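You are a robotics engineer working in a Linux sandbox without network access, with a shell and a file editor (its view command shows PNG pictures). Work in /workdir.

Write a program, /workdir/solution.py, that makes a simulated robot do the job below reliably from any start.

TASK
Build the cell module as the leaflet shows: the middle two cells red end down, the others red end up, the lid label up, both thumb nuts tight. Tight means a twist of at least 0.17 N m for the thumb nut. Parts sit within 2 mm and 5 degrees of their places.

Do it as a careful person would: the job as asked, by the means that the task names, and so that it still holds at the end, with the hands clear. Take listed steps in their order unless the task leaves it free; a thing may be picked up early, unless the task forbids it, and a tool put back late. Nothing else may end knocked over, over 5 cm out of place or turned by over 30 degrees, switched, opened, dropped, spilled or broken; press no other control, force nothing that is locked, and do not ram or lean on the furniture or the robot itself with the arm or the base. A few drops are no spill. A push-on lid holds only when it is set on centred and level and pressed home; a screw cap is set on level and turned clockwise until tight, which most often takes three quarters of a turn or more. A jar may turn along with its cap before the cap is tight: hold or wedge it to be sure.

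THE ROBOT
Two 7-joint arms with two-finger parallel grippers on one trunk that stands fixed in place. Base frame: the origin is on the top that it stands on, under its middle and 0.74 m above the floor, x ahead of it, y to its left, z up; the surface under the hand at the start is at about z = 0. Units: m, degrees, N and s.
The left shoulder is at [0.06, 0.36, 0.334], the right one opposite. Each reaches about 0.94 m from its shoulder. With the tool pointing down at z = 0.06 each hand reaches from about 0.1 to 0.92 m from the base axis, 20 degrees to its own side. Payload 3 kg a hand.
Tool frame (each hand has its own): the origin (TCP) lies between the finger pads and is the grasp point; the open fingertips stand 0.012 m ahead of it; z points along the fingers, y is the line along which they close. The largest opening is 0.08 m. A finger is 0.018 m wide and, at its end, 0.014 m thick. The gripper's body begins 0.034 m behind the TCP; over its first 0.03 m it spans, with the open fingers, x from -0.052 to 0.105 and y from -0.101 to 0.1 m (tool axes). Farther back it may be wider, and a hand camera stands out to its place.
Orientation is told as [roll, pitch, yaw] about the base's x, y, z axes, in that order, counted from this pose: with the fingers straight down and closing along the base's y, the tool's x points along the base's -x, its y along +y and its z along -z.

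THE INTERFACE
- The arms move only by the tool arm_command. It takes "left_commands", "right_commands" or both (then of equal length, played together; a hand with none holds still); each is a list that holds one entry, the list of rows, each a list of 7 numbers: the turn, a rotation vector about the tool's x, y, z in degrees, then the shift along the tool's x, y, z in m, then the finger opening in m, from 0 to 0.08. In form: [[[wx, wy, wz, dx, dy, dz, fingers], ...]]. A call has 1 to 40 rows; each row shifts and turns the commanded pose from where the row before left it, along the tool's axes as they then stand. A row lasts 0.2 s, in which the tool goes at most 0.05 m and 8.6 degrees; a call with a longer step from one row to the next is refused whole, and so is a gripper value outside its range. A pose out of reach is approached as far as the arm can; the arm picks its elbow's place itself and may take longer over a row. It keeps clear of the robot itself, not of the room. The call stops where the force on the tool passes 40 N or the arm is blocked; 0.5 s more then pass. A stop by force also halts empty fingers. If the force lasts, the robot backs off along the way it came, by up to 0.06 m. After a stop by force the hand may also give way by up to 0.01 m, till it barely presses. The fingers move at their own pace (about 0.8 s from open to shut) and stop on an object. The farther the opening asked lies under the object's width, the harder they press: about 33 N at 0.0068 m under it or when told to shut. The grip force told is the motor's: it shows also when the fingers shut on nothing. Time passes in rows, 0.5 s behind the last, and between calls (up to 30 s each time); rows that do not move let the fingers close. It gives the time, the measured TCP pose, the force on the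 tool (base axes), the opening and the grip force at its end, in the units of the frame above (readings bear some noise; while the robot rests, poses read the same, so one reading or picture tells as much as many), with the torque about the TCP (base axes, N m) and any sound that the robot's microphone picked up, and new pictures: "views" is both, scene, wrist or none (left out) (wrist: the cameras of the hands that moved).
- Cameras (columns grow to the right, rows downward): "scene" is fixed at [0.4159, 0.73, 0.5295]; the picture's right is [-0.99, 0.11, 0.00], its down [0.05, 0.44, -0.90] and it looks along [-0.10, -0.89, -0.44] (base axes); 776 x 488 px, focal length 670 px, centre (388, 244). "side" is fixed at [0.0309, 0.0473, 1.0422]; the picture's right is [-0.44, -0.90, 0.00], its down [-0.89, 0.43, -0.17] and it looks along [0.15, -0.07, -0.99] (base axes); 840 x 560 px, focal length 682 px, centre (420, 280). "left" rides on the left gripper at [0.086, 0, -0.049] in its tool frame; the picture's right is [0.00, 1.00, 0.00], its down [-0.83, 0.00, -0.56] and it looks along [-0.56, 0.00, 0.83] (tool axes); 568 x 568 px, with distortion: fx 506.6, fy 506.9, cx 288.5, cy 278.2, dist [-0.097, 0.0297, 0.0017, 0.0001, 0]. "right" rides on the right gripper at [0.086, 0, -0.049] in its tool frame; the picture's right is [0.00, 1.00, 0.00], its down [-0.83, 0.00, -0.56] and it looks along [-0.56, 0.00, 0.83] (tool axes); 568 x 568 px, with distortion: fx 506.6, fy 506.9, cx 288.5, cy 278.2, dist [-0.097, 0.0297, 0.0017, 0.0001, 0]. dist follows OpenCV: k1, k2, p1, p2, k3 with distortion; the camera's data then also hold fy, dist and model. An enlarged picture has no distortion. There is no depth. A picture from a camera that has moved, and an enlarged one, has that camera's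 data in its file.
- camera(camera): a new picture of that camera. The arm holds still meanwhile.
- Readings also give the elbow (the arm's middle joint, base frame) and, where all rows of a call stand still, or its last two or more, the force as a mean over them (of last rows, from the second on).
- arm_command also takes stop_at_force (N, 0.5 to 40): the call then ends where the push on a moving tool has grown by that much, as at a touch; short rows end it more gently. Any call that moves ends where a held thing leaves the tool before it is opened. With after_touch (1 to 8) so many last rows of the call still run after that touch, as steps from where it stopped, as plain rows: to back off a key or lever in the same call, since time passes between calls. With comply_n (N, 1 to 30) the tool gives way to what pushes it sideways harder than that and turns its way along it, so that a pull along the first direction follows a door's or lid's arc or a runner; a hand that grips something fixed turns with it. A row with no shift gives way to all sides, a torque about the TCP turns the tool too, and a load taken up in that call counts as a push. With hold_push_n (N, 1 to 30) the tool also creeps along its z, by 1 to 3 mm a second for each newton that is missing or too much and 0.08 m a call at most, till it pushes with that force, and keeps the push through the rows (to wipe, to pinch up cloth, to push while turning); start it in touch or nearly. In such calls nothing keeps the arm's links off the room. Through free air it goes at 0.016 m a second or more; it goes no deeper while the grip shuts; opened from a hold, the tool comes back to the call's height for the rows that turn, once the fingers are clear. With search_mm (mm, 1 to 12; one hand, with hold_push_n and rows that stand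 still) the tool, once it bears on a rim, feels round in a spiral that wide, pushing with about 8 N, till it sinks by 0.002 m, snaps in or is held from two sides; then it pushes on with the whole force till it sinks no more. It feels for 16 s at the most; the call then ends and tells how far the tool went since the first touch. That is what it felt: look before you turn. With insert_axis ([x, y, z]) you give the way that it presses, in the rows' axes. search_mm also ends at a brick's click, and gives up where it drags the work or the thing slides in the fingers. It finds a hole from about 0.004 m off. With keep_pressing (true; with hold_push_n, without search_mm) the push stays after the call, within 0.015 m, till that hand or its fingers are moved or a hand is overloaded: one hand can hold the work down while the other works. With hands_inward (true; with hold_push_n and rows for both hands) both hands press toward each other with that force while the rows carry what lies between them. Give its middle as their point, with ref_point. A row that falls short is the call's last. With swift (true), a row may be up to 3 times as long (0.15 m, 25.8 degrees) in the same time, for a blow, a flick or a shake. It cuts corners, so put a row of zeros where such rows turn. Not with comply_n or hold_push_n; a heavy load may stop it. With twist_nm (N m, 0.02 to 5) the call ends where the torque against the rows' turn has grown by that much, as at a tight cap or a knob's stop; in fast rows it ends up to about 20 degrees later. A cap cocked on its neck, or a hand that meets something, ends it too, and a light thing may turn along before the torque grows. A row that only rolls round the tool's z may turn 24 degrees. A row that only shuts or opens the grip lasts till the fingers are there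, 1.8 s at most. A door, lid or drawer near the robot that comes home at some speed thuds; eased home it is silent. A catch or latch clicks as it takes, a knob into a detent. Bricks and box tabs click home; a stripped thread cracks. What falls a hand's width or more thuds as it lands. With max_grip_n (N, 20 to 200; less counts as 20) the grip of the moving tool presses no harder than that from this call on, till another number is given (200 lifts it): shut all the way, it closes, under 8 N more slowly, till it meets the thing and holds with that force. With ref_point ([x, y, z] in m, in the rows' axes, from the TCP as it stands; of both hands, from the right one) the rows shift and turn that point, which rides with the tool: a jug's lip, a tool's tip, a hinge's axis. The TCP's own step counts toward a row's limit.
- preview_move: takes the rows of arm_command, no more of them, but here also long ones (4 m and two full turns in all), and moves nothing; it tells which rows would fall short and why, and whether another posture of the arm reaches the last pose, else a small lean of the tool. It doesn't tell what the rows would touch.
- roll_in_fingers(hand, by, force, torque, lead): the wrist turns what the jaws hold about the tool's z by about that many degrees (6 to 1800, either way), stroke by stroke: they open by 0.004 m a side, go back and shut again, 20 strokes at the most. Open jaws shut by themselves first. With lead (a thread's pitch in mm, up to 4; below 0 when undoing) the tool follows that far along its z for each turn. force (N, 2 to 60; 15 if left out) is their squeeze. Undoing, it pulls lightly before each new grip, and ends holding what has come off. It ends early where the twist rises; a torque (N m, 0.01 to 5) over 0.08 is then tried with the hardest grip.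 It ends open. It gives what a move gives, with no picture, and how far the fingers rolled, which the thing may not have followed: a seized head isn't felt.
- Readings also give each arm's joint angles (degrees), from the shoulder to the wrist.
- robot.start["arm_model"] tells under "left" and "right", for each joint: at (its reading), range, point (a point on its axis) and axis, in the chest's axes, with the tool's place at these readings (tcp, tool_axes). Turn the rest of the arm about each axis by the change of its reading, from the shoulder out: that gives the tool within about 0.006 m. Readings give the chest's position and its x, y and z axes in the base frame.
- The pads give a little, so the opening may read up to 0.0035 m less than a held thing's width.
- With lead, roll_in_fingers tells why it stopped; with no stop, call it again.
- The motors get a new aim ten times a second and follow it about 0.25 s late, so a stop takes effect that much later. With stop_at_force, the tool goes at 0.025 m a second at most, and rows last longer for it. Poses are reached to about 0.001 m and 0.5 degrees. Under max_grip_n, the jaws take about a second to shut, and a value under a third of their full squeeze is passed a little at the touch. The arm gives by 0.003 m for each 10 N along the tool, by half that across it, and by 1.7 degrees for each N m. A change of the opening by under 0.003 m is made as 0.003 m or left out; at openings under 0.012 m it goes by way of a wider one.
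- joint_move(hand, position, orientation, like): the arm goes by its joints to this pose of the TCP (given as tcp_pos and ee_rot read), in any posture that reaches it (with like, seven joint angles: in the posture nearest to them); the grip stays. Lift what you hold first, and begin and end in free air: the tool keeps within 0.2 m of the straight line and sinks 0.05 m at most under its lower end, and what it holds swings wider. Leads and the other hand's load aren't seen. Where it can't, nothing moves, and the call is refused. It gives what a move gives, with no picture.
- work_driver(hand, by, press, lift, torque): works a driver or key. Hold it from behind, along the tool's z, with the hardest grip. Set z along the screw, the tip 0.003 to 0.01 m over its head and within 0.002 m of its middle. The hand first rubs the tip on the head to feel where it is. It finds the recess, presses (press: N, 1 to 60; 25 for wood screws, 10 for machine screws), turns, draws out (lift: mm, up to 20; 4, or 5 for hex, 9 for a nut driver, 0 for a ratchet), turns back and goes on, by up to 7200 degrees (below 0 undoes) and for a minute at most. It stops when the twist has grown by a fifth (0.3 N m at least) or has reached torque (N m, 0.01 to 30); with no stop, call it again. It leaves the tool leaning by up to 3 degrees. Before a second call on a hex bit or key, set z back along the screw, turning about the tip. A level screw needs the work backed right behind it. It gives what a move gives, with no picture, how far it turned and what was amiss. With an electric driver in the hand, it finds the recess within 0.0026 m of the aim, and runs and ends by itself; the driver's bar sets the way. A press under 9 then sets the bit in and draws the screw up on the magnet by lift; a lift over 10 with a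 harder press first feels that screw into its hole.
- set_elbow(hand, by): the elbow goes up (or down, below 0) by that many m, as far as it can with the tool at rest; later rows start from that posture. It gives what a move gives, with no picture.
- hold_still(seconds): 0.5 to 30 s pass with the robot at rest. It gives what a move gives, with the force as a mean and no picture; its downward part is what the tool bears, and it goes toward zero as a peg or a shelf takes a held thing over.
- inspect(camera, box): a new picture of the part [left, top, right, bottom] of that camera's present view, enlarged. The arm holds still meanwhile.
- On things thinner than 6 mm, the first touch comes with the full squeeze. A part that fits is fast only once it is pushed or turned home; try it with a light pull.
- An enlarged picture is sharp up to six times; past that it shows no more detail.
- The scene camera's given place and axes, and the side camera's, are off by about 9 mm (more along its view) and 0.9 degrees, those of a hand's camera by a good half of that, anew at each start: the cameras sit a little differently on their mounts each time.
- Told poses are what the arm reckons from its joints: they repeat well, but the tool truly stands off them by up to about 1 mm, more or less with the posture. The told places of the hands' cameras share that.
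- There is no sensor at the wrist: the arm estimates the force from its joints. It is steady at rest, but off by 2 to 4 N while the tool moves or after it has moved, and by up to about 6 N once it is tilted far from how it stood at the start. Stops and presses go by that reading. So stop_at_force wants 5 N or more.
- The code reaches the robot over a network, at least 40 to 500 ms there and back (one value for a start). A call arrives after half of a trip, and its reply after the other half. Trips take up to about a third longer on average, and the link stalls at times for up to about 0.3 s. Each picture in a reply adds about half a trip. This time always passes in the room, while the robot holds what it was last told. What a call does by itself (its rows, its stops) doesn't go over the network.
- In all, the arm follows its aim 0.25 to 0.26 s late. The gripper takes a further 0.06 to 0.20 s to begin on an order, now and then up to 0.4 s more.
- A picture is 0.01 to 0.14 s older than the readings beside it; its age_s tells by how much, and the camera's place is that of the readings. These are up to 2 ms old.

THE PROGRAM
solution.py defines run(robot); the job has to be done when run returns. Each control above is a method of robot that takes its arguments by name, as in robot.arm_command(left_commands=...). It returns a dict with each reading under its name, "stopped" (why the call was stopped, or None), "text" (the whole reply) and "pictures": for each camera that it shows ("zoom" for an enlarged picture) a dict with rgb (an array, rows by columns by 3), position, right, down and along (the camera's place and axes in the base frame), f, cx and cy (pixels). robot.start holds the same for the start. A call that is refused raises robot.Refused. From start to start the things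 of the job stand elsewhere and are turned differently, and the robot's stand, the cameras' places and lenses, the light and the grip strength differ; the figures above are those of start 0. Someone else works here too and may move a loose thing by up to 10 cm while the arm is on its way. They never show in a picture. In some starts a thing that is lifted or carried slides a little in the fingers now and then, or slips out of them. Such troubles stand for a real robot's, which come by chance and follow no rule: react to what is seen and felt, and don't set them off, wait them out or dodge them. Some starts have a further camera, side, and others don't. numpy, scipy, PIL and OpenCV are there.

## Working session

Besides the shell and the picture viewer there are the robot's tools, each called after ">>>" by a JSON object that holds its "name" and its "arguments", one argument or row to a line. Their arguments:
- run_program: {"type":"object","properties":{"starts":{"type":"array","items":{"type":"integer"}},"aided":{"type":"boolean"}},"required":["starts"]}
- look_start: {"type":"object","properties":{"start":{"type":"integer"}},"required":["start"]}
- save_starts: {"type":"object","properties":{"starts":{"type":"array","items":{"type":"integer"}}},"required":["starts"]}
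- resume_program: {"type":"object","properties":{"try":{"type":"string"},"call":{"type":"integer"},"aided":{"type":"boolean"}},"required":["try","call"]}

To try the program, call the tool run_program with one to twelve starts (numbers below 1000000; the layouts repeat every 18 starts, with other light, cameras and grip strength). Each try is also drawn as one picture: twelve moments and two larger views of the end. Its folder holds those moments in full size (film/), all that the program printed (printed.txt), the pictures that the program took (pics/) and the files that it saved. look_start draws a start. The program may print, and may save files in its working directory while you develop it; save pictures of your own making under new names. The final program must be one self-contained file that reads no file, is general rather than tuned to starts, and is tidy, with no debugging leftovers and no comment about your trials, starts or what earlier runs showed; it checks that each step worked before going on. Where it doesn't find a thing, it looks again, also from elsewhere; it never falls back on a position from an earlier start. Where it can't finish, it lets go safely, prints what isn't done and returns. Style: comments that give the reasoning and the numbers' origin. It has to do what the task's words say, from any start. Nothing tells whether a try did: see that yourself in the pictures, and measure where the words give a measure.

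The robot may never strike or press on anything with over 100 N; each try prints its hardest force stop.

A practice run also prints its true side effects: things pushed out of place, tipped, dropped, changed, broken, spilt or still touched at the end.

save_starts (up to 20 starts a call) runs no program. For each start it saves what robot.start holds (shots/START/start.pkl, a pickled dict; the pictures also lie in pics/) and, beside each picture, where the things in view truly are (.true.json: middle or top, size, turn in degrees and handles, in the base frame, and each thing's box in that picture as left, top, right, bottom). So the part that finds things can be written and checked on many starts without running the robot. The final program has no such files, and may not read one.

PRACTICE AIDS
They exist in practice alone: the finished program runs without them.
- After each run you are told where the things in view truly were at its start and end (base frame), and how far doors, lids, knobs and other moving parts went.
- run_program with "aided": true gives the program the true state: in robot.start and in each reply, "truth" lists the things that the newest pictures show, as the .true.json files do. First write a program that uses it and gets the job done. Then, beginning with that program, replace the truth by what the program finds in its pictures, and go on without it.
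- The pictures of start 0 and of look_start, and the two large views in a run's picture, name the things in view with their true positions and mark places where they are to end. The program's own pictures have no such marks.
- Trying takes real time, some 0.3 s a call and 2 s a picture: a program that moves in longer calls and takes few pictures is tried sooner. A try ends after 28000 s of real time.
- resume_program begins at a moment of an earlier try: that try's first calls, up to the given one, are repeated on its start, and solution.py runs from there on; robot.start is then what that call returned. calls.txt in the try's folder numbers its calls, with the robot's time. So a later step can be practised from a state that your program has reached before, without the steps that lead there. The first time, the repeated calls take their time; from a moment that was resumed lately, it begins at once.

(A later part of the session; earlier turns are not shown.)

```bash
cd /workdir && wc -l src/*.py && cat src/p0*.py src/p1*.py
```

```text
    90 src/p0_head.py
   309 src/p1_arm.py
   221 src/p2_parts.py
   223 src/p3_vision.py
   222 src/p4_scene.py
   102 src/p5_rig.py
   282 src/p6_plan.py
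   586 src/p7_job.py
  2035 total
"""Builds the cell module: six cells, the contact plate, the lid and two thumb nuts.

The hand cameras find the parts by colour and fit edge models of them; each camera's mount is
calibrated on the way. A sphere model of the arms picks grasps and paths that keep off the room.
Lengths are in m and angles in radians, unless a name or a comment says otherwise.
"""
import contextlib
import copy
import itertools
from dataclasses import dataclass, replace
from functools import cached_property

import cv2
import numpy as np
from scipy.ndimage import distance_transform_edt, map_coordinates
from scipy.spatial.distance import cdist
from scipy.spatial.transform import Rotation

HANDS = ("left", "right")
UP = np.array([0.0, 0.0, 1.0])
DEG = np.pi / 180


# ---------------------------------------------------------------- poses (4 x 4 matrices)

def turn(axis, angle):
    """Rotation matrices about the x, y or z axis (0, 1, 2), for one angle or an array of them."""
    angle = np.asarray(angle, float)
    out = np.zeros(angle.shape + (3, 3))
    i, j = (axis + 1) % 3, (axis + 2) % 3
    out[..., axis, axis] = 1
    out[..., i, i] = out[..., j, j] = np.cos(angle)
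    out[..., j, i] = np.sin(angle)
    out[..., i, j] = -np.sin(angle)
    return out


def pose(place=(0, 0, 0), axes=np.eye(3)):
    place, axes = np.asarray(place, float), np.asarray(axes, float)
    out = np.zeros(np.broadcast_shapes(place.shape[:-1], axes.shape[:-2]) + (4, 4))
    out[..., :3, :3], out[..., :3, 3], out[..., 3, 3] = axes, place, 1
    return out


def nudge(six):
    """The pose of a shift (first three numbers) and a rotation vector (last three)."""
    return pose(six[:3], Rotation.from_rotvec(six[3:]).as_matrix())


def apply(frame, points):
    return points @ np.swapaxes(frame[..., :3, :3], -1, -2) + frame[..., None, :3, 3]


def raised(frame, by):
    return pose(UP * by) @ frame


def unit(v):
    return v / np.maximum(np.linalg.norm(v, axis=-1, keepdims=True), 1e-12)


def apart(a, b):
    """Distance and angle between two poses."""
    return (np.linalg.norm(a[:3, 3] - b[:3, 3]),
            Rotation.from_matrix(a[:3, :3].T @ b[:3, :3]).magnitude())


def alike(a, b, distance, angle):
    return np.less(apart(a, b), (distance, angle)).all()


def between(a, b, stride=0.02, swing=10 * DEG):
    """Evenly spaced poses from a to b."""
    distance, angle = apart(a, b)
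    shares = np.linspace(0, 1, int(max(distance / stride, angle / swing)) + 2)[:, None]
    twist = Rotation.from_matrix(b[:3, :3] @ a[:3, :3].T).as_rotvec()
    return pose(a[:3, 3] + shares * (b - a)[:3, 3], Rotation.from_rotvec(shares * twist).as_matrix() @ a[:3, :3])


def heading(frame):
    return np.arctan2(frame[1, 0], frame[0, 0])


inv = np.linalg.inv
FINGERS_DOWN = np.diag([-1.0, 1.0, -1.0])


def tool_pose(place, yaw, lean=0.0):
    """Fingers down, closing level. A lean above 0 lifts the camera's side of the hand."""
    return pose(place, turn(2, yaw) @ turn(1, lean) @ FINGERS_DOWN)


# ---------------------------------------------------------------- the arms' kinematics and shape

# Modified Denavit-Hartenberg rows (a, d, alpha) that reproduce robot.start["arm_model"].
LINKS = [(0, 0.333, 0), (0, 0, -90), (0, 0.316, 90), (0.0825, 0, 90), (-0.0825, 0.384, -90),
         (0, 0, 90), (0.088, 0, 90)]
LINK_STEPS = [pose((a, 0, 0), turn(0, alpha * DEG)) @ pose((0, 0, d)) for a, d, alpha in LINKS]
TOOL_STEP = pose((0, 0, 0.207), turn(2, 135 * DEG))
# The readings count some joints the other way round and two of them from another zero.
JOINT_SIGNS = {"left": np.array([-1, 1, -1, -1, -1, -1, -1]), "right": np.array([1, 1, 1, -1, 1, -1, 1])}
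JOINT_ZEROS = np.array([0, 0, 0, 0, 0, 180, 45])


def beads(a, b, radius, count):
    """A row of spheres (x, y, z, radius) from a to b."""
    return [(*p, radius) for p in np.linspace(a, b, count)]


# Spheres round each link in its own frame, from the shoulder to the tool (which the seventh link
# rides with). The hand's follow the task's figures and the pictures of it.
LINK_SPHERES = [np.array(s, float) for s in (
    [(0, 0, -0.19, 0.062), (0, 0, -0.13, 0.062), (0, -0.04, -0.07, 0.06), (0, -0.07, 0, 0.06)],
    [(0, 0, 0.07, 0.06), (0, 0, 0, 0.06), (0, -0.07, 0.035, 0.06), (0, -0.13, 0, 0.06), (0, -0.18, 0, 0.06)],
    [(0, 0, -0.09, 0.06), (0.035, 0.03, -0.045, 0.06), (0.0825, 0.055, 0, 0.06)],
    [(0, 0, 0, 0.06), (0, 0, 0.055, 0.06), (-0.045, 0.04, 0.03, 0.06), (-0.0825, 0.1, 0, 0.06)],
    [(0, 0, -0.22, 0.06), (0, 0.035, -0.18, 0.055), (0, 0.07, -0.13, 0.043), (0, 0.085, -0.07, 0.043),
     (0, 0.08, 0, 0.055), (0, 0.03, 0, 0.052)],
    [(0, 0, 0.005, 0.052), (0.045, 0.005, 0, 0.052), (0.088, 0.04, 0, 0.048), (0.088, -0.015, 0, 0.05)])]
HAND_SPHERES = np.array(
    [(0, 0, -0.135, 0.05), (-0.012, -0.07, -0.122, 0.028), (0.012, -0.07, -0.122, 0.028)]
    + beads((0, -0.084, -0.054), (0, 0.084, -0.054), 0.022, 9)
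    + beads((0, -0.08, -0.08), (0, 0.08, -0.08), 0.027, 7)
    + beads((0, -0.075, -0.1), (0, 0.075, -0.1), 0.03, 5)
    + beads((-0.036, -0.025, -0.058), (-0.036, 0.025, -0.058), 0.02, 3)
    + beads((0.035, 0, -0.083), (0.07, 0, -0.064), 0.011, 3) + [(0.086, 0, -0.053, 0.022)])


def finger_spheres(opening):
    """Fingers 18 mm wide and 14 mm thick whose tips stand 12 mm ahead of the TCP."""
    out = []
    for side in (-1, 1):
        y = side * (opening / 2 + 0.007)
        for x in (-0.003, 0.003):
            out += beads((x, y, 0.005), (x, y, -0.006), 0.007, 2)
        out += beads((0, y + side * 0.006, -0.016), (0, y + side * 0.009, -0.03), 0.011, 2)
    return np.array(out)


class Arm:
    """Joint angles are kept in the links' own counting, in radians, one posture to a row."""

    def __init__(self, hand, start):
        model = start["arm_model"][hand]
        self.signs = JOINT_SIGNS[hand]
        self.shoulder = np.add(start["chest position"], model["point"][0])
        self.foot = self.shoulder - UP * LINKS[0][1]
        # The left arm is the right one's mirror image; these axes are the links' sideways ones.
        self.mirror = np.ones((7, 3))
        if hand == "left":
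            self.mirror[np.arange(7), [1, 2, 1, 2, 1, 2, 1]] = -1
        self.low, self.high = np.sort(self.joints(np.transpose(model["range"])), axis=0)

    def joints(self, reading):
        return (self.signs * np.asarray(reading) + JOINT_ZEROS) * DEG

    def reading(self, q):
        return (q / DEG - JOINT_ZEROS) * self.signs

    def frames(self, q):
        """The poses of the first six links and of the tool."""
        out, frame = [], pose(self.foot)
        for step, angle in zip(LINK_STEPS, np.moveaxis(q, -1, 0)):
            frame = frame @ step @ pose(axes=turn(2, angle))
            out.append(frame)
        return out[:6] + [frame @ TOOL_STEP]

    def spheres(self, q, at_tool):
        """Centres for each posture, radii, and the link that each sphere belongs to."""
        shapes = [shape * (*mirror, 1) for shape, mirror in zip(LINK_SPHERES + [HAND_SPHERES], self.mirror)]
        shapes[6] = np.vstack([shapes[6], at_tool])
        centres = [apply(frame, shape[:, :3]) for frame, shape in zip(self.frames(q), shapes)]
        return (np.concatenate(centres, -2), np.concatenate([shape[:, 3] for shape in shapes]),
                np.repeat(np.arange(7), [len(shape) for shape in shapes]))

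    def solve(self, tools, last):
        """All postures for tool poses and angles of the last joint: shape (..., 4, 7), NaN if none.

        With the last joint given, the wrist's centre is known. Its distance from the shoulder sets
        the elbow, the shoulder's direction sets joints 5 and 6, and what is left are Euler angles.
        """
        sixth = tools @ inv(TOOL_STEP) @ pose(axes=turn(2, -last)) @ inv(LINK_STEPS[6])
        axes = sixth[..., :3, :3]
        seen = np.einsum("...ji,...j->...i", axes, self.shoulder - sixth[..., :3, 3])
        side, upper, fore = LINKS[3][0], LINKS[2][1], LINKS[4][1]
        a, b = np.hypot(side, upper), np.hypot(side, fore)
        out = []
        with np.errstate(invalid="ignore"):
            inner = np.arccos((a * a + b * b - (seen ** 2).sum(-1)) / (2 * a * b))
            q4 = inner + np.arctan2(upper, side) + np.arctan2(fore, side) - 2 * np.pi
            across = side - side * np.cos(q4) - upper * np.sin(q4)
            along = side * np.sin(q4) - upper * np.cos(q4) - fore
            bend = np.arcsin(seen[..., 2] / across)
        for q5 in (bend, np.pi - bend):
            q6 = np.arctan2(along, across * np.cos(q5)) - np.arctan2(seen[..., 1], seen[..., 0])
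            third = axes
            for i, angle in ((5, q6), (4, q5), (3, q4)):
                third = third @ turn(2, -angle) @ LINK_STEPS[i][:3, :3].T
            for sign in (1, -1):
                out.append(np.stack([np.arctan2(sign * third[..., 1, 2], sign * third[..., 0, 2]),
                                     sign * np.arccos(np.clip(third[..., 2, 2], -1, 1)),
                                     np.arctan2(sign * third[..., 2, 1], -sign * third[..., 2, 0]),
                                     q4, q5, q6, last + 0 * q4], -1))
        middle = (self.low + self.high) / 2
        return (np.stack(out, -2) - middle + np.pi) % (2 * np.pi) - np.pi + middle

    def slack(self, q):
        """The angle to the nearest joint limit."""
        return np.nan_to_num(np.minimum(q - self.low, self.high - q).min(-1), nan=-1)

    def follow(self, q, tool):
        """The postures that the least joint motion leads to from q, for a tool pose close by."""
        for _ in range(3):
            frames = np.stack(self.frames(q), 1)
            axes, now = frames[..., :3, 2], frames[:, -1]
            levers = now[:, None, :3, 3] - frames[..., :3, 3]
            slopes = np.concatenate([np.cross(axes, levers), axes], -1)
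            twist = Rotation.from_matrix(tool[:3, :3] @ np.swapaxes(now[:, :3, :3], 1, 2)).as_rotvec()
            miss = np.hstack([tool[:3, 3] - now[:, :3, 3], twist])
            normal = np.swapaxes(slopes, 1, 2) @ slopes + 1e-5 * np.eye(6)
            q = q + (slopes @ np.linalg.solve(normal, miss[..., None]))[..., 0]
        return q


# ---------------------------------------------------------------- the room, and ways through it

@dataclass
class Solid:
    """A box with rounded-on padding; with no size along some axes it is a rod or a ball."""
    frame: np.ndarray
    half: np.ndarray
    pad: float = 0.0

    def __post_init__(self):
        self.into = inv(self.frame)

    def distance(self, points):
        out = np.abs(points @ self.into[:3, :3].T + self.into[:3, 3]) - self.half
        return np.sqrt((np.maximum(out, 0) ** 2).sum(-1)) - self.pad


def box(low, high, pad=0.0, frame=np.eye(4)):
    return Solid(frame @ pose(np.add(low, high) / 2), np.subtract(high, low) / 2, pad)


def table(height=0.0):
    return box((-3, -3, -1), (3, 3, height))


def least_gap(solids, centres, radii):
    flat = centres.reshape(-1, 3)
    nearest = np.full(len(flat), 1.0)
    for solid in solids:
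        nearest = np.minimum(nearest, solid.distance(flat))
    return (nearest.reshape(centres.shape[:-1]) - radii).min(-1)


# The trunk, measured in the pictures: its round foot, the bracket on it, the mast and the head.
TRUNK = [box((-0.02, -0.02, 0), (0.02, 0.02, 0.03), 0.025),
         box((-0.095, -0.03, 0.06), (0.075, 0.03, 0.095)),
         box((0, 0, 0), (0, 0, 0.8), 0.02, pose((0, 0, 0.09), turn(1, -12.3 * DEG))),
         box((-0.22, -0.09, 0.84), (-0.07, 0.09, 1.0))]
CLUTTER = 0.115      # all loose things lie lower: the posts, the tallest, reach 0.1025
# Kept free round the links and round the hand's body; then toward the robot's body and its other arm,
# where the arm's own control would halt or refuse a move.
ARM_PAD, HAND_PAD, SELF_PAD, OTHER_PAD = 0.02, 0.003, 0.008, 0.017
JOINT_SLACK = 3 * DEG
DICE = np.random.default_rng(0)


class Planner:
    """Finds postures and joint paths for one arm while the other one stands still."""

    def __init__(self, arm, other, other_q, furniture):
        # Nothing is known of what is behind the robot, so the arms stay out of there.
        self.arm, self.furniture = arm, [*furniture, box((-3, -3, -1), (-0.3, 3, 3))]
        self.other = other.spheres(other_q, finger_spheres(0.08))[:2]
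        self.body = TRUNK + [box((-0.04, 0, 0), (0, 0, 0.1), 0.098, pose(a.foot)) for a in (arm, other)]

    def room_gap(self, centres, radii, pads, solids):
        return np.minimum(least_gap(self.body, centres, radii) - SELF_PAD,
                          least_gap(self.furniture + solids, centres, radii + pads))

    def other_gap(self, centres, radii):
        nearest = (cdist(centres.reshape(-1, 3), self.other[0]) - self.other[1]).min(1)
        return (nearest.reshape(centres.shape[:-1]) - radii).min(-1) - OTHER_PAD

    def hand_gap(self, tools, at_tool, solids):
        """Room left round the hand alone, which needs no posture to be known."""
        shape = np.vstack([HAND_SPHERES * (*self.arm.mirror[6], 1), at_tool])
        pads = HAND_PAD * (np.arange(len(shape)) < len(HAND_SPHERES))
        centres = apply(tools, shape[:, :3])
        return np.minimum(self.room_gap(centres, shape[:, 3], pads, solids), self.other_gap(centres, shape[:, 3]))

    def gap(self, q, at_tool, solids):
        """Room left round the links and the hand, for each posture; below 0 means too close."""
        centres, radii, link = self.arm.spheres(q, at_tool)
        pads = np.where(link < 6, ARM_PAD, HAND_PAD)
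        pads[len(pads) - len(at_tool):] = 0
        moving = link >= 2
        # Links that are three joints apart can meet, and so can the hand and the forearm's thick end.
        thick = np.isin(np.arange(len(link)), np.flatnonzero(link == 4)[:3])
        i, j = np.nonzero((link[:, None] - link >= 3) | (link == 6)[:, None] & thick)
        to_self = np.linalg.norm(centres[:, i] - centres[:, j], axis=-1) - radii[i] - radii[j] - SELF_PAD
        return np.min([to_self.min(1), self.other_gap(centres, radii),
                       self.room_gap(centres[:, moving], radii[moving], pads[moving], solids)], 0)

    def posture(self, tools, at_tool, solids, near):
        """Cost and posture at the first pose from which the tool can go on through the others.

        The first pose is where a journey ends, so it has to clear all clutter. None if there is none.
        """
        arm = self.arm
        q = arm.solve(tools[0], np.arange(arm.low[6], arm.high[6], 3 * DEG)).reshape(-1, 7)
        # From a wrist that is turned right over, the arm's own control may find no way back.
        q = q[(arm.slack(q) > JOINT_SLACK) & (np.abs(q[:, 4]) < 110 * DEG)]
        if not len(q):
            return None
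        chain = [q]
        for tool in tools[1:]:
            chain.append(arm.follow(chain[-1], tool))
        chain = np.stack(chain, 1)
        slack = arm.slack(chain).min(1)
        # The arm is at ease with the elbow over the line from shoulder to wrist, far from its limits.
        cost = (0.5 * np.abs(q[:, 2]) + 0.5 * np.abs(q[:, 4]) + 0.15 * np.abs(q - near).sum(1)
                + np.maximum(0, 1 - slack / (25 * DEG)) * 1.5 + np.abs(np.diff(chain, axis=1)).max((1, 2), initial=0))
        reached = np.abs(arm.frames(chain[:, -1])[-1] - tools[-1]).max((1, 2)) < 1e-3
        order = [i for i in np.argsort(cost) if slack[i] > JOINT_SLACK and reached[i]]
        for batch in (order[:6], order[6::2]):
            if batch:
                gap = self.gap(chain[batch].reshape(-1, 7), at_tool, solids).reshape(len(batch), -1).min(1)
                aloft = self.gap(q[batch], at_tool, [table(CLUTTER)])
                total = np.where(np.minimum(gap, aloft) >= 0, cost[batch], np.inf)
                if np.isfinite(total.min()):
                    return total.min(), q[batch[total.argmin()]]
        return None

    def route(self, start, goal, at_tool, plain=True):
        """Postures from start to goal that are joined by free straight joint moves, or None.

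        Plain ways and wide berths are tried first. Near its ends a path may be as tight as the ends are.
        """
        ends = np.array([start, goal])
        for berth, search in ((0.025, False), (0.01, False), (0.02, True), (0, False), (0.008, True), (0, True)):
            solids = [table(CLUTTER - berth)]
            at_ends = self.gap(ends, at_tool, solids)

            def free_part(a, b):
                steps = np.linspace(a, b, int(np.abs(b - a).max() / (3 * DEG)) + 2)
                eased = (at_ends + 0.04 * np.abs(steps[:, None] - ends).max(2)).min(1)
                blocked = np.flatnonzero(self.gap(steps, at_tool, solids) < np.minimum(berth, eased) - 0.004)
                return (b, True) if not len(blocked) else (steps[max(0, blocked[0] - 3)], False)

            paths = [self.explore(start, goal, free_part)] if search else self.arches(start, goal) if plain else []
            for path in paths:
                if path and (search or all(free_part(a, b)[1] for a, b in zip(path, path[1:]))):
                    return path
        return None

    def arches(self, start, goal):
        """The plain ways: straight on, over a raised midpoint, or up, across and down."""
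        yield [start, goal]
        vias = np.array([start, (start + goal) / 2, goal])
        for _ in range(5):
            vias = np.vstack([self.arm.follow(q[None], raised(self.arm.frames(q)[-1], 0.04)) for q in vias])
            for chosen in ([1], [0], [2], [0, 2]):
                if self.arm.slack(vias[chosen]).min() > JOINT_SLACK:
                    yield [start, *vias[chosen], goal]

    def explore(self, start, goal, free_part):
        """Two random trees grow toward each other; the path found is then pulled taut."""

        def grow(tree, toward):
            branch = min(tree, key=lambda b: np.abs(b[-1] - toward).sum())
            end, arrived = free_part(branch[-1], toward)
            tree.append(branch + [end])
            return tree[-1], arrived

        trees, found = ([[start]], [[goal]]), []
        for i in range(250):
            sample = np.clip(start + DICE.random() * (goal - start) + DICE.normal(0, 0.2 + i / 200, 7),
                             self.arm.low + JOINT_SLACK, self.arm.high - JOINT_SLACK)
            one = grow(trees[i % 2], sample)[0]
            two, arrived = grow(trees[1 - i % 2], one[-1])
            if arrived:
                found = one + two[-2::-1] if i % 2 == 0 else two + one[-2::-1]
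                break
        path = found[:1]
        while len(found) > 1:
            ahead = next(k for k in range(len(found) - 1, 0, -1) if k == 1 or free_part(found[0], found[k])[1])
            found = found[ahead:]
            path.append(found[0])
        for share, k in itertools.product((0.5, 0.5, 0.25, 0.25, 0.12), range(1, len(path) - 1)):
            for joints in (slice(0, 2), slice(2, 4), slice(4, 7)):
                nearer = path[k].copy()
                nearer[joints] += share * ((path[k - 1] + path[k + 1]) / 2 - path[k])[joints]
                if free_part(path[k - 1], nearer)[1] and free_part(nearer, path[k + 1])[1]:
                    path[k] = nearer
        return path
```

```bash
cd /workdir && cat src/p2*.py src/p3*.py
```

```text
# ---------------------------------------------------------------- the parts' shapes

WOOD, GREEN, RED, ORANGE, BRASS, GREY, ANY = range(7)      # grey takes in black, white and steel
MM = 0.001
FLIP = turn(0, np.pi)


class Kind:
    """A part's shape in its own frame. The builders take mm, as measured in calibrated close-ups.

    width: what the fingers close on.
    bodies: boxes and upright cylinders, as centre, half sizes, whether round, and colour.
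    edges: points on its edges, as place, tangent, outward way, and how squarely that must face the eye.
    rods: upright cylinders whose outlines make further edges, as x, y, radius, low and high.
    """

    def __init__(self, name, colour=ANY, width=0.0, is_round=False):
        self.name, self.colour, self.width, self.is_round = name, colour, width * MM, is_round
        self.bodies, self.edges, self.rods = np.zeros((0, 8)), np.zeros((0, 11)), []
        self.held = self

    def in_fingers(self):
        """A copy to draw the edges on that count while it is held. A round outline mirrors what is near,
        and so misleads as to the distance."""
        self.held = copy.copy(self)
        self.held.edges, self.held.rods = np.zeros((0, 11)), []
        return self.held

    def add(self, bodies):
        self.bodies = np.vstack([self.bodies, bodies])
        centres, halves = self.bodies[:, :3], self.bodies[:, 3:6]
        self.corners = np.array(list(itertools.product(*zip((centres - halves).min(0), (centres + halves).max(0)))))
        self.radius = np.linalg.norm(self.corners, axis=1).max()

    def body(self, x, y, length, width, low, high, colour, is_round=False):
        sizes = np.array([x, y, (low + high) / 2, length / 2, width / 2, (high - low) / 2]) * MM
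        self.add([[*sizes, is_round, colour]])

    def barrel(self, x, y, radius, low, high, colour):
        self.body(x, y, 2 * radius, 2 * radius, low, high, colour, True)

    def line(self, a, b):
        a, b = np.array([a, b], float) * MM
        count = int(np.linalg.norm(b - a) / 0.005) + 2
        points = np.linspace(a, b, 2 * count + 1)[1::2]
        self.edges = np.vstack([self.edges, np.c_[points, np.tile([*unit(b - a), 0, 0, 0, -1, 1], (count, 1))]])

    def rectangle(self, x, length, width, *heights):
        corners = np.array([(1, 1), (-1, 1), (-1, -1), (1, -1)]) * (length / 2, width / 2) + (x, 0)
        for a, b in zip(corners, np.roll(corners, 1, 0)):
            for z in heights:
                self.line((*a, z), (*b, z))
            if np.ptp(heights) > 20:
                self.line((*a, min(heights)), (*a, max(heights)))

    def ring(self, x, y, radius, z, facing=(-1, 1)):
        count = 12 if radius < 6 else 24
        axes = turn(2, np.arange(count) * 2 * np.pi / count)
        points = ((x, y, z) + radius * axes[..., 0]) * MM
        self.edges = np.vstack([self.edges, np.c_[points, axes[..., 1], axes[..., 0], np.tile(facing, (count, 1))]])

    def rod(self, x, y, radius, low, high):
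        self.rods.append(np.array([x, y, radius, low, high]) * MM)

    def carrying(self, other, seat):
        """This shape with another one on it. A slab hides most of it, and so lends it edges and colour."""
        both = copy.copy(self)
        both.held = both
        both.add(np.c_[apply(seat, other.bodies[:, :3]), other.bodies[:, 3:]])
        if not other.is_round:
            both.edges = np.vstack([self.edges, np.c_[apply(seat, other.edges[:, :3]), other.edges[:, 3:]]])
            both.colour, both.width = other.colour, other.width
        return both


POST_X = (-49, 49)
POCKETS = [(x, y) for x in (0, -25, 25) for y in (-12.5, 12.5)]      # the middle two come first
HOLES = [(x, y) for x in (-50, 0, 50) for y in (-25, 25)]            # of the block that cells come in


def make_case():
    kind = Kind("case", GREY, 10.8)
    kind.body(0, 0, 116, 54, 0, 43.5, GREY)
    kind.rectangle(0, 116, 54, 0, 43.5)
    for x, y in POCKETS:
        # Of a pocket's bevelled mouth, the outer edge shows on the near side and the inner on the far.
        kind.ring(x, y, 11.55, 43.5, (0.3, 1))
        kind.ring(x, y, 10.7, 42.5, (-1, -0.2))
    for x in POST_X:
        kind.barrel(x, 0, 5.4, 43.5, 73.5, GREY)
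        kind.barrel(x, 0, 3, 73.5, 102.5, GREY)
        kind.rod(x, 0, 5.4, 46, 72)
        kind.rod(x, 0, 3, 79, 100)
        kind.ring(x, 0, 2, 102.5)
    return kind


def make_slab(name, colour, height, marks):
    kind = Kind(name, colour, 54)
    kind.body(0, 0, 116, 54, 0, height, colour)
    kind.rectangle(0, 116, 54, 0, height)
    for x in POST_X:
        kind.ring(x, 0, 3.5, height)
    for x, length, width in marks:
        kind.body(x, 0, length, width, height - 1, height + 0.1, GREY)
        kind.rectangle(x, length, width, height)
    return kind


def make_cell():
    """Its origin is its middle and z points to the red end."""
    kind = Kind("cell", GREEN, 21, True)
    kind.barrel(0, 0, 10.5, -33.8, 27, GREEN)
    kind.barrel(0, 0, 10.5, 27, 33.8, RED)
    kind.barrel(0, 0, 4, 33, 35, ANY)
    kind.barrel(0, 0, 8.5, -35, -33, GREY)
    kind.rod(0, 0, 10.5, -31, 31)
    kind.ring(0, 0, 4, 35)
    kind.ring(0, 0, 8.5, -35)
    kind.ring(0, 0, 10.5, 27, (0.2, 1))
    for z in (-33.5, 33.5):
        kind.ring(0, 0, 10.5, z, (-1, 0))
    held = kind.in_fingers()
    for radius, z in ((10.5, -33.6), (10.5, 27), (10.5, 33.5), (8.5, -35), (4, 35)):
        held.ring(0, 0, radius, z, (0.2 if radius > 10 else -1, 1))
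    return kind


def make_nut():
    kind = Kind("nut", BRASS, 24.4, True)
    kind.barrel(0, 0, 12.2, 2.7, 13, BRASS)
    kind.barrel(0, 0, 3.8, 0, 13.1, ANY)
    kind.ring(0, 0, 3.8, 13)
    kind.ring(0, 0, 12.2, 12.3)
    kind.ring(0, 0, 11.7, 2.9, (0.2, 1))
    held = kind.in_fingers()
    held.ring(0, 0, 3.8, 13)
    held.ring(0, 0, 11.6, 13)
    held.ring(0, 0, 11.6, 3.5, (0.2, 1))
    return kind


def make_block():
    kind = Kind("block", WOOD)
    kind.body(0, 0, 150, 96, 0, 24, WOOD)
    kind.rectangle(0, 150, 96, 0, 24)
    for x, y in HOLES:
        kind.ring(x, y, 12.5, 24)
    return kind


def make_fingers(opening):
    kind = Kind("fingers")
    for side in (-1, 1):
        kind.body(0, side * (opening / MM / 2 + 15), 20, 30, -34, 12.5, ANY)
    return kind


CASE, CELL, NUT, BLOCK = make_case(), make_cell(), make_nut(), make_block()
PLATE = make_slab("plate", ORANGE, 8, [(x, 16, 44) for x in (-25, 0, 25)])
LID = make_slab("lid", GREY, 12, [(0, 66, 40)])
SLABS = (PLATE, LID)


@dataclass(eq=False)
class Thing:
    kind: Kind
    frame: np.ndarray
    error: float = 1.0       # how far off its place may be
    trust: float = 0.0       # grows with each picture that bears it out

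    @property
    def place(self):
        return self.frame[:3, 3]

    def at(self, frame):
        return Thing(self.kind, frame)

    def seen_from(self, tool):
        return self.at(inv(tool) @ self.frame)

    def distance(self, points):
        """From points to its surface, less a margin for how well its place is known."""
        out = np.linalg.norm(points - self.place, axis=1) - self.kind.radius
        near, bodies = out < 0.09, self.kind.bodies[:, None]
        own = np.abs((points[near] - self.place) @ self.frame[:3, :3] - bodies[..., :3])
        own[..., :2] = np.where(bodies[..., 6:7] > 0, np.hypot(own[..., :1], own[..., 1:2]) * (1, 0), own[..., :2])
        out[near] = np.linalg.norm(np.maximum(own - bodies[..., 3:6], 0), axis=2).min(0)
        return out - min(self.error, 0.008) / 2

    def cast(self, eye, rays, grow=0.0):
        """How far each ray goes till it meets this thing (inf if it never does), and the colour there."""
        bodies, axes = self.kind.bodies, self.frame[:3, :3]
        start = (eye - self.place) @ axes - bodies[:, None, :3]
        ways, half = rays @ axes + 1e-9, bodies[:, None, 3:6] + grow
        a, b = (-half - start) / ways, (half - start) / ways
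        near, far = np.minimum(a, b).max(-1), np.maximum(a, b).min(-1)
        level = (ways[:, :2] ** 2).sum(-1)
        middle = -(start[..., :2] * ways[:, :2]).sum(-1) / level
        span = np.sqrt(np.maximum(0, middle ** 2 - ((start[..., :2] ** 2).sum(-1) - half[..., 0] ** 2) / level))
        span = np.where(bodies[:, 6:7] > 0, span, np.inf)
        near, far = np.maximum(near, middle - span), np.minimum(far, middle + span)
        near[(near >= far) | (far < 0)] = np.inf
        return near.min(0), bodies[near.argmin(0), 7].astype(int)

    def outline(self, eye):
        """Points on the edges that face the eye, and their tangents, in the thing's own frame."""
        eye, edges = (eye - self.place) @ self.frame[:3, :3], self.kind.edges
        facing = (unit(eye - edges[:, :3]) * edges[:, 6:9]).sum(1)
        out = [edges[(facing >= edges[:, 9]) & (facing <= edges[:, 10]), :6]]
        for x, y, radius, low, high in self.kind.rods:
            way = eye[:2] - (x, y)
            if np.hypot(*way) > 2.5 * radius:
                for side in (-1, 1):
                    angle = np.arctan2(way[1], way[0]) + side * np.arccos(radius / np.hypot(*way))
                    foot = (x + radius * np.cos(angle), y + radius * np.sin(angle))
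                    out.append([(*foot, z, *UP) for z in np.arange(low, high + 1e-6, 0.003)])
        out = np.vstack(out)
        return out[:, :3], out[:, 3:]


# ---------------------------------------------------------------- pictures

# Where a hand's camera should sit in the tool frame; the true mount is fitted as a correction to it.
MOUNT = pose((0.086, 0, -0.0488), Rotation.from_euler("xyz", [-34.2, 0, 90], degrees=True).as_matrix())
MOUNT_SPREAD = np.array([0.005] * 3 + [0.7 * DEG] * 3)


class Lens:
    """What is learnt about one hand's camera: its mount and the colour that it gives the table."""

    def __init__(self, picture):
        self.fix, self.wood = np.zeros(6), None
        self.matrix = np.array([[picture["f"], 0, picture["cx"]], [0, picture["fy"], picture["cy"]], [0, 0, 1]])
        self.dist = np.array(picture["dist"], float)
        self.size = np.array(picture["rgb"].shape[1::-1])

    def balance(self, views):
        """Takes the table's colour from views that show mostly table: the commonest warm tone."""
        tones = np.log(np.vstack([view.smooth[::6, ::6].reshape(-1, 3) for view in views]) + 4)
        tones = tones[(tones[:, 0] - tones[:, 2] > 0.25) & (tones[:, 1] > 4)]
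        for _ in range(3):
            self.wood = np.median(tones, 0)
            tones = tones[np.ptp(tones - self.wood, axis=1) < 0.12]


class View:
    def __init__(self, picture, tool, opening, lens):
        self.lens, self.rgb = lens, picture["rgb"]
        # The picture's axes are told more finely than the tool's.
        axes = Rotation.from_matrix(np.stack([picture[k] for k in ("right", "down", "along")], 1)).as_matrix()
        self.tool = pose(tool[:3, 3], axes @ MOUNT[:3, :3].T)
        self.fingers = Thing(make_fingers(opening), self.tool)
        self.smooth = cv2.GaussianBlur(self.rgb.astype(np.float32), (0, 0), 0.8)
        self.aim()

    @cached_property
    def colours(self):
        """Each pixel's colour class. Hues are log ratios against the table's, so light and cast drop out.

        The borders run midway between the clouds that the parts' pixels make in that plane, where
        plain grey lies at (-0.18, 0.28) and the table, lit or in shadow, at (0, 0).
        """
        tones = np.log(self.smooth + 4) - self.lens.wood
        red, blue, light = tones[..., 0] - tones[..., 1], tones[..., 2] - tones[..., 1], tones[..., :2].mean(2)
        aside, cool = red + 0.65 * blue, blue - red
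        rules = {ANY: self.smooth[..., :2].min(2) > 245,      # glare on metal
                 RED: aside > 0.35,
                 GREEN: (aside < -0.22) & (red < -0.28),
                 ORANGE: (red > 0.18 - 0.18 * blue) & (blue < -0.1),
                 BRASS: (blue < -0.3 - 1.5 * red) & (blue < -0.1),
                 GREY: (cool > 0.16) | (cool > -0.15) & (light < -1.25)}
        # In the darkest places the hue is mere grain.
        return np.where(light < -2.1, GREY, np.select(list(rules.values()), list(rules), WOOD)).astype(np.uint8)

    def aim(self):
        self.camera = self.tool @ MOUNT @ nudge(self.lens.fix)
        self.eye = self.camera[:3, 3]

    def project(self, points, camera=None):
        camera = self.camera if camera is None else camera
        seen = (points - camera[:3, 3]) @ camera[:3, :3]
        x, y = np.moveaxis(np.clip(seen[..., :2] / np.maximum(seen[..., 2:], 1e-3), -1, 1), -1, 0)
        k1, k2, p1, p2, k3 = self.lens.dist
        r = x * x + y * y
        gain = 1 + r * (k1 + r * (k2 + r * k3))
        bent = np.stack([x * gain + 2 * p1 * x * y + p2 * (r + 2 * x * x),
                         y * gain + p1 * (r + 2 * y * y) + 2 * p2 * x * y], -1)
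        return bent * np.diag(self.lens.matrix)[:2] + self.lens.matrix[:2, 2]

    def shows(self, pixels, border=0):
        return ((pixels >= border) & (pixels <= self.lens.size - 1 - border)).all(-1)

    def rays(self, pixels):
        flat = cv2.undistortPoints(np.reshape(pixels, (-1, 1, 2)).astype(float), self.lens.matrix, self.lens.dist)
        return unit(np.c_[flat[:, 0], np.ones(len(flat))]) @ self.camera[:3, :3].T

    def scale(self, point):
        """Pixels to the metre at a point."""
        return self.lens.matrix[0, 0] / max(0.02, (point - self.eye) @ self.camera[:3, 2])

    def ground(self, pixels, height):
        """Where the rays through these pixels come down to a height."""
        rays = self.rays(pixels)
        return self.eye + rays * ((height - self.eye[2]) / np.minimum(rays[..., 2:], -0.05))

    def depth(self, rays, things, grow=0.0):
        """How far each ray goes till it meets a finger or one of the things."""
        out = np.full(len(rays), np.inf)
        for thing in [self.fingers, *things]:
            way, reach = thing.place - self.eye, thing.kind.radius + grow
            near = way @ way - (rays @ way) ** 2 < reach ** 2
            if near.any():
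                out[near] = np.minimum(out[near], thing.cast(self.eye, rays[near], grow)[0])
        return out

    def find_edges(self, thing, others, reach):
        """Looks within reach pixels across each visible edge of a thing for the sharpest change of colour.

        Gives the edge points in the thing's frame, their normals in the picture, the pixels found,
        and how many points were looked for.
        """
        own, tangents = thing.outline(self.eye)
        points = apply(thing.frame, own)
        pixels, ways = self.project(points), points - self.eye
        along = unit(self.project(apply(thing.frame, own + 1e-4 * tangents)) - pixels)
        # A bevel's inner edge lies up to 2.5 mm deep in its body, which has no bevels.
        front = np.minimum(thing.cast(self.eye, unit(ways))[0] + 0.0025, self.depth(unit(ways), others, 0.001) + 0.001)
        keep = self.shows(pixels, reach + 3) & (front > np.linalg.norm(ways, axis=1))
        own, pixels, along = own[keep], pixels[keep], along[keep]
        normals = along[:, ::-1] * (1, -1)
        # Two edges that run side by side within 3 pixels blur into one.
        gaps = pixels[:, None] - pixels
        twins = ((np.abs(along @ along.T) > 0.95) & (np.abs((gaps * normals).sum(-1)) < 3)
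                 & (np.abs((gaps * along).sum(-1)) < 8) & (np.abs(own[:, None, 2] - own[:, 2]) > 0.004)
                 & (np.abs(tangents[keep, 2]) < 0.5)).any(1)
        own, pixels, along, normals = own[~twins], pixels[~twins], along[~twins], normals[~twins]
        if not len(own):
            return own, normals, pixels, 0
        steps = np.arange(-reach - 1, reach + 1.01, 0.5)
        profile = 0
        for aside in (-1.5, 0, 1.5):
            at = ((pixels + aside * along)[:, None] + steps[:, None] * normals[:, None]).astype(np.float32)
            profile = profile + cv2.remap(self.smooth, at[..., 0], at[..., 1], cv2.INTER_LINEAR) / 3
        # The grain grows with the root of the brightness, so slopes are measured against that.
        slope = np.linalg.norm(profile[:, 2:] - profile[:, :-2], axis=2) / np.sqrt(profile[:, 1:-1].mean(2) + 10)
        best = (slope[:, 1:-1] * np.exp(-0.5 * (steps[2:-2] / reach) ** 2)).argmax(1)
        a, b, c = (slope[np.arange(len(best)), best + k] for k in range(3))
        found = (b >= a) & (b >= c) & (b > 0.5)
        offset = steps[best + 2] + 0.25 * (a - c) / np.minimum(a - 2 * b + c, -1e-6)
        return own[found], normals[found], (pixels + offset[:, None] * normals)[found], len(own)

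    def match(self, thing, others, reach=0.0):
        """Slides a thing level by up to reach, to where the colours in and round its outline agree best."""
        corners = self.project(apply(thing.frame, thing.kind.corners))
        step = max(1, int(np.sqrt(np.ptp(corners, axis=0).prod()) / 26))
        low, high = corners.min(0).astype(int) - 2 * step, corners.max(0).astype(int) + 3 * step
        grid = np.stack(np.meshgrid(*map(np.arange, low, high, (step, step))), -1)
        pixels = grid.reshape(-1, 2)
        rays = self.rays(pixels)
        depth, colour = thing.cast(self.eye, rays)
        inside = np.isfinite(depth)
        around = cv2.dilate(inside.reshape(grid.shape[:2]).astype(np.uint8), np.ones((5, 5))).ravel() > 0
        if is_upright_cell(thing):      # its foot may be hidden in the block
            inside &= self.eye[2] + np.where(inside, depth, 0) * rays[:, 2] > 0.026
        alike = [other for other in others if other.kind.colour == thing.kind.colour]
        free = (self.shows(pixels) & np.isinf(self.depth(rays, alike, 0.002))
                & ~(self.depth(rays, [other for other in others if other not in alike]) < depth))
        seen, around = inside & free, around & np.isinf(depth) & self.shows(pixels)
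        around &= np.isinf(self.depth(rays, [other for other in others if other.kind is not BLOCK], 0.002))
        if seen.sum() < 15:
            return Match(thing, 0, 0, 0)
        span = np.unique(np.round(np.linspace(-1, 1, 15) * reach * self.scale(thing.place)).astype(int))
        shifts = np.stack(np.meshgrid(span, span), -1).reshape(-1, 1, 2)

        def colours_at(chosen):
            u, v = np.clip(pixels[chosen] + shifts, 0, self.lens.size - 1).T
            return self.colours[v, u]

        # Small patches, such as a cell's end, count for more than their area.
        patches = [seen & (colour == c) for c in range(ANY)]
        shares = [np.isin(colours_at(patch), (c, ANY) if c in (BRASS, GREY) else c).sum(0) / max(1, patch.sum())
                  for c, patch in enumerate(patches)]
        agree = np.average(shares, 0, [np.sqrt(patch.sum()) + 1e-9 for patch in patches])
        outside = colours_at(around)
        score = agree * (1 - (outside == thing.kind.colour).sum(0) / max(20, around.sum()))
        best = (score - 1e-4 * np.abs(shifts).sum((1, 2))).argmax()
        middle = apply(thing.frame, thing.kind.corners).mean(0)
        before, after = self.ground(self.project(middle) + np.array([(0, 0), shifts[best, 0]]), middle[2])
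        return Match(thing.at(pose(after - before) @ thing.frame), score[best], seen.sum() / inside.sum(),
                     (outside[:, best] == WOOD).sum() / max(1, around.sum()))


@dataclass
class Match:
    thing: Thing
    score: float             # how well the colours agree, 0 to 1
    seen: float              # the share of the thing that is in sight
    on_table: float          # the share of its surroundings that looks like table
    support: float = 0.0     # the share of its edges that were found


def is_upright_cell(thing):
    return thing.kind is CELL and abs(thing.frame[2, 2]) > 0.9


def refine(views, thing, others, spread, reaches=(5, 3, 2), about=None, sightings=None):
    """Fits a thing's pose to its edges. Gives the thing so placed and the share of its edges that fit.

    spread tells how far it is likely to be off, as shifts along the axes of the frame about, and turns
    round them. Given where it seems to be in each view (sightings), the camera's mount is fitted too.
    """
    lens, calibrate = views[0].lens, sightings is not None
    spread = np.r_[spread, MOUNT_SPREAD if calibrate else []]
    x = np.r_[np.zeros(6), lens.fix if calibrate else []]
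    about = pose(thing.place) if about is None else about

    def placed(x):
        return about @ nudge(x[:6]) @ inv(about) @ thing.frame

    def misses(x):
        frame, mount = placed(x), MOUNT @ nudge(x[6:] if calibrate else lens.fix)
        return np.concatenate([((view.project(apply(frame, own), view.tool @ mount) - pixels) * normals).sum(1)
                               for view, (own, normals, pixels, _) in zip(views, edges)])

    for reach in reaches:
        guesses, sightings = sightings or [thing.at(placed(x))] * len(views), None
        edges = [view.find_edges(guess, others, reach) for view, guess in zip(views, guesses)]
        miss = misses(x)
        slopes = np.stack([(misses(x + step) - miss) / 1e-6 for step in 1e-6 * np.eye(len(x))], 1)
        change = np.zeros(len(x))
        for scale in (np.inf, reach / 2, reach / 3, reach / 4, reach / 4):
            weights = 1 / (1 + ((miss + slopes @ change) / scale) ** 2)
            normal = slopes.T * weights @ slopes + np.diag(spread ** -2.0)
            change = -np.linalg.solve(normal, slopes.T @ (weights * miss) + x / spread ** 2)
        x = x + change
        if calibrate:
            lens.fix = x[6:]
            for view in views:
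                view.aim()
    support = (np.abs(misses(x)) < 1).sum() / max(10, sum(count for *_, count in edges))
    return thing.at(placed(x)), support
```

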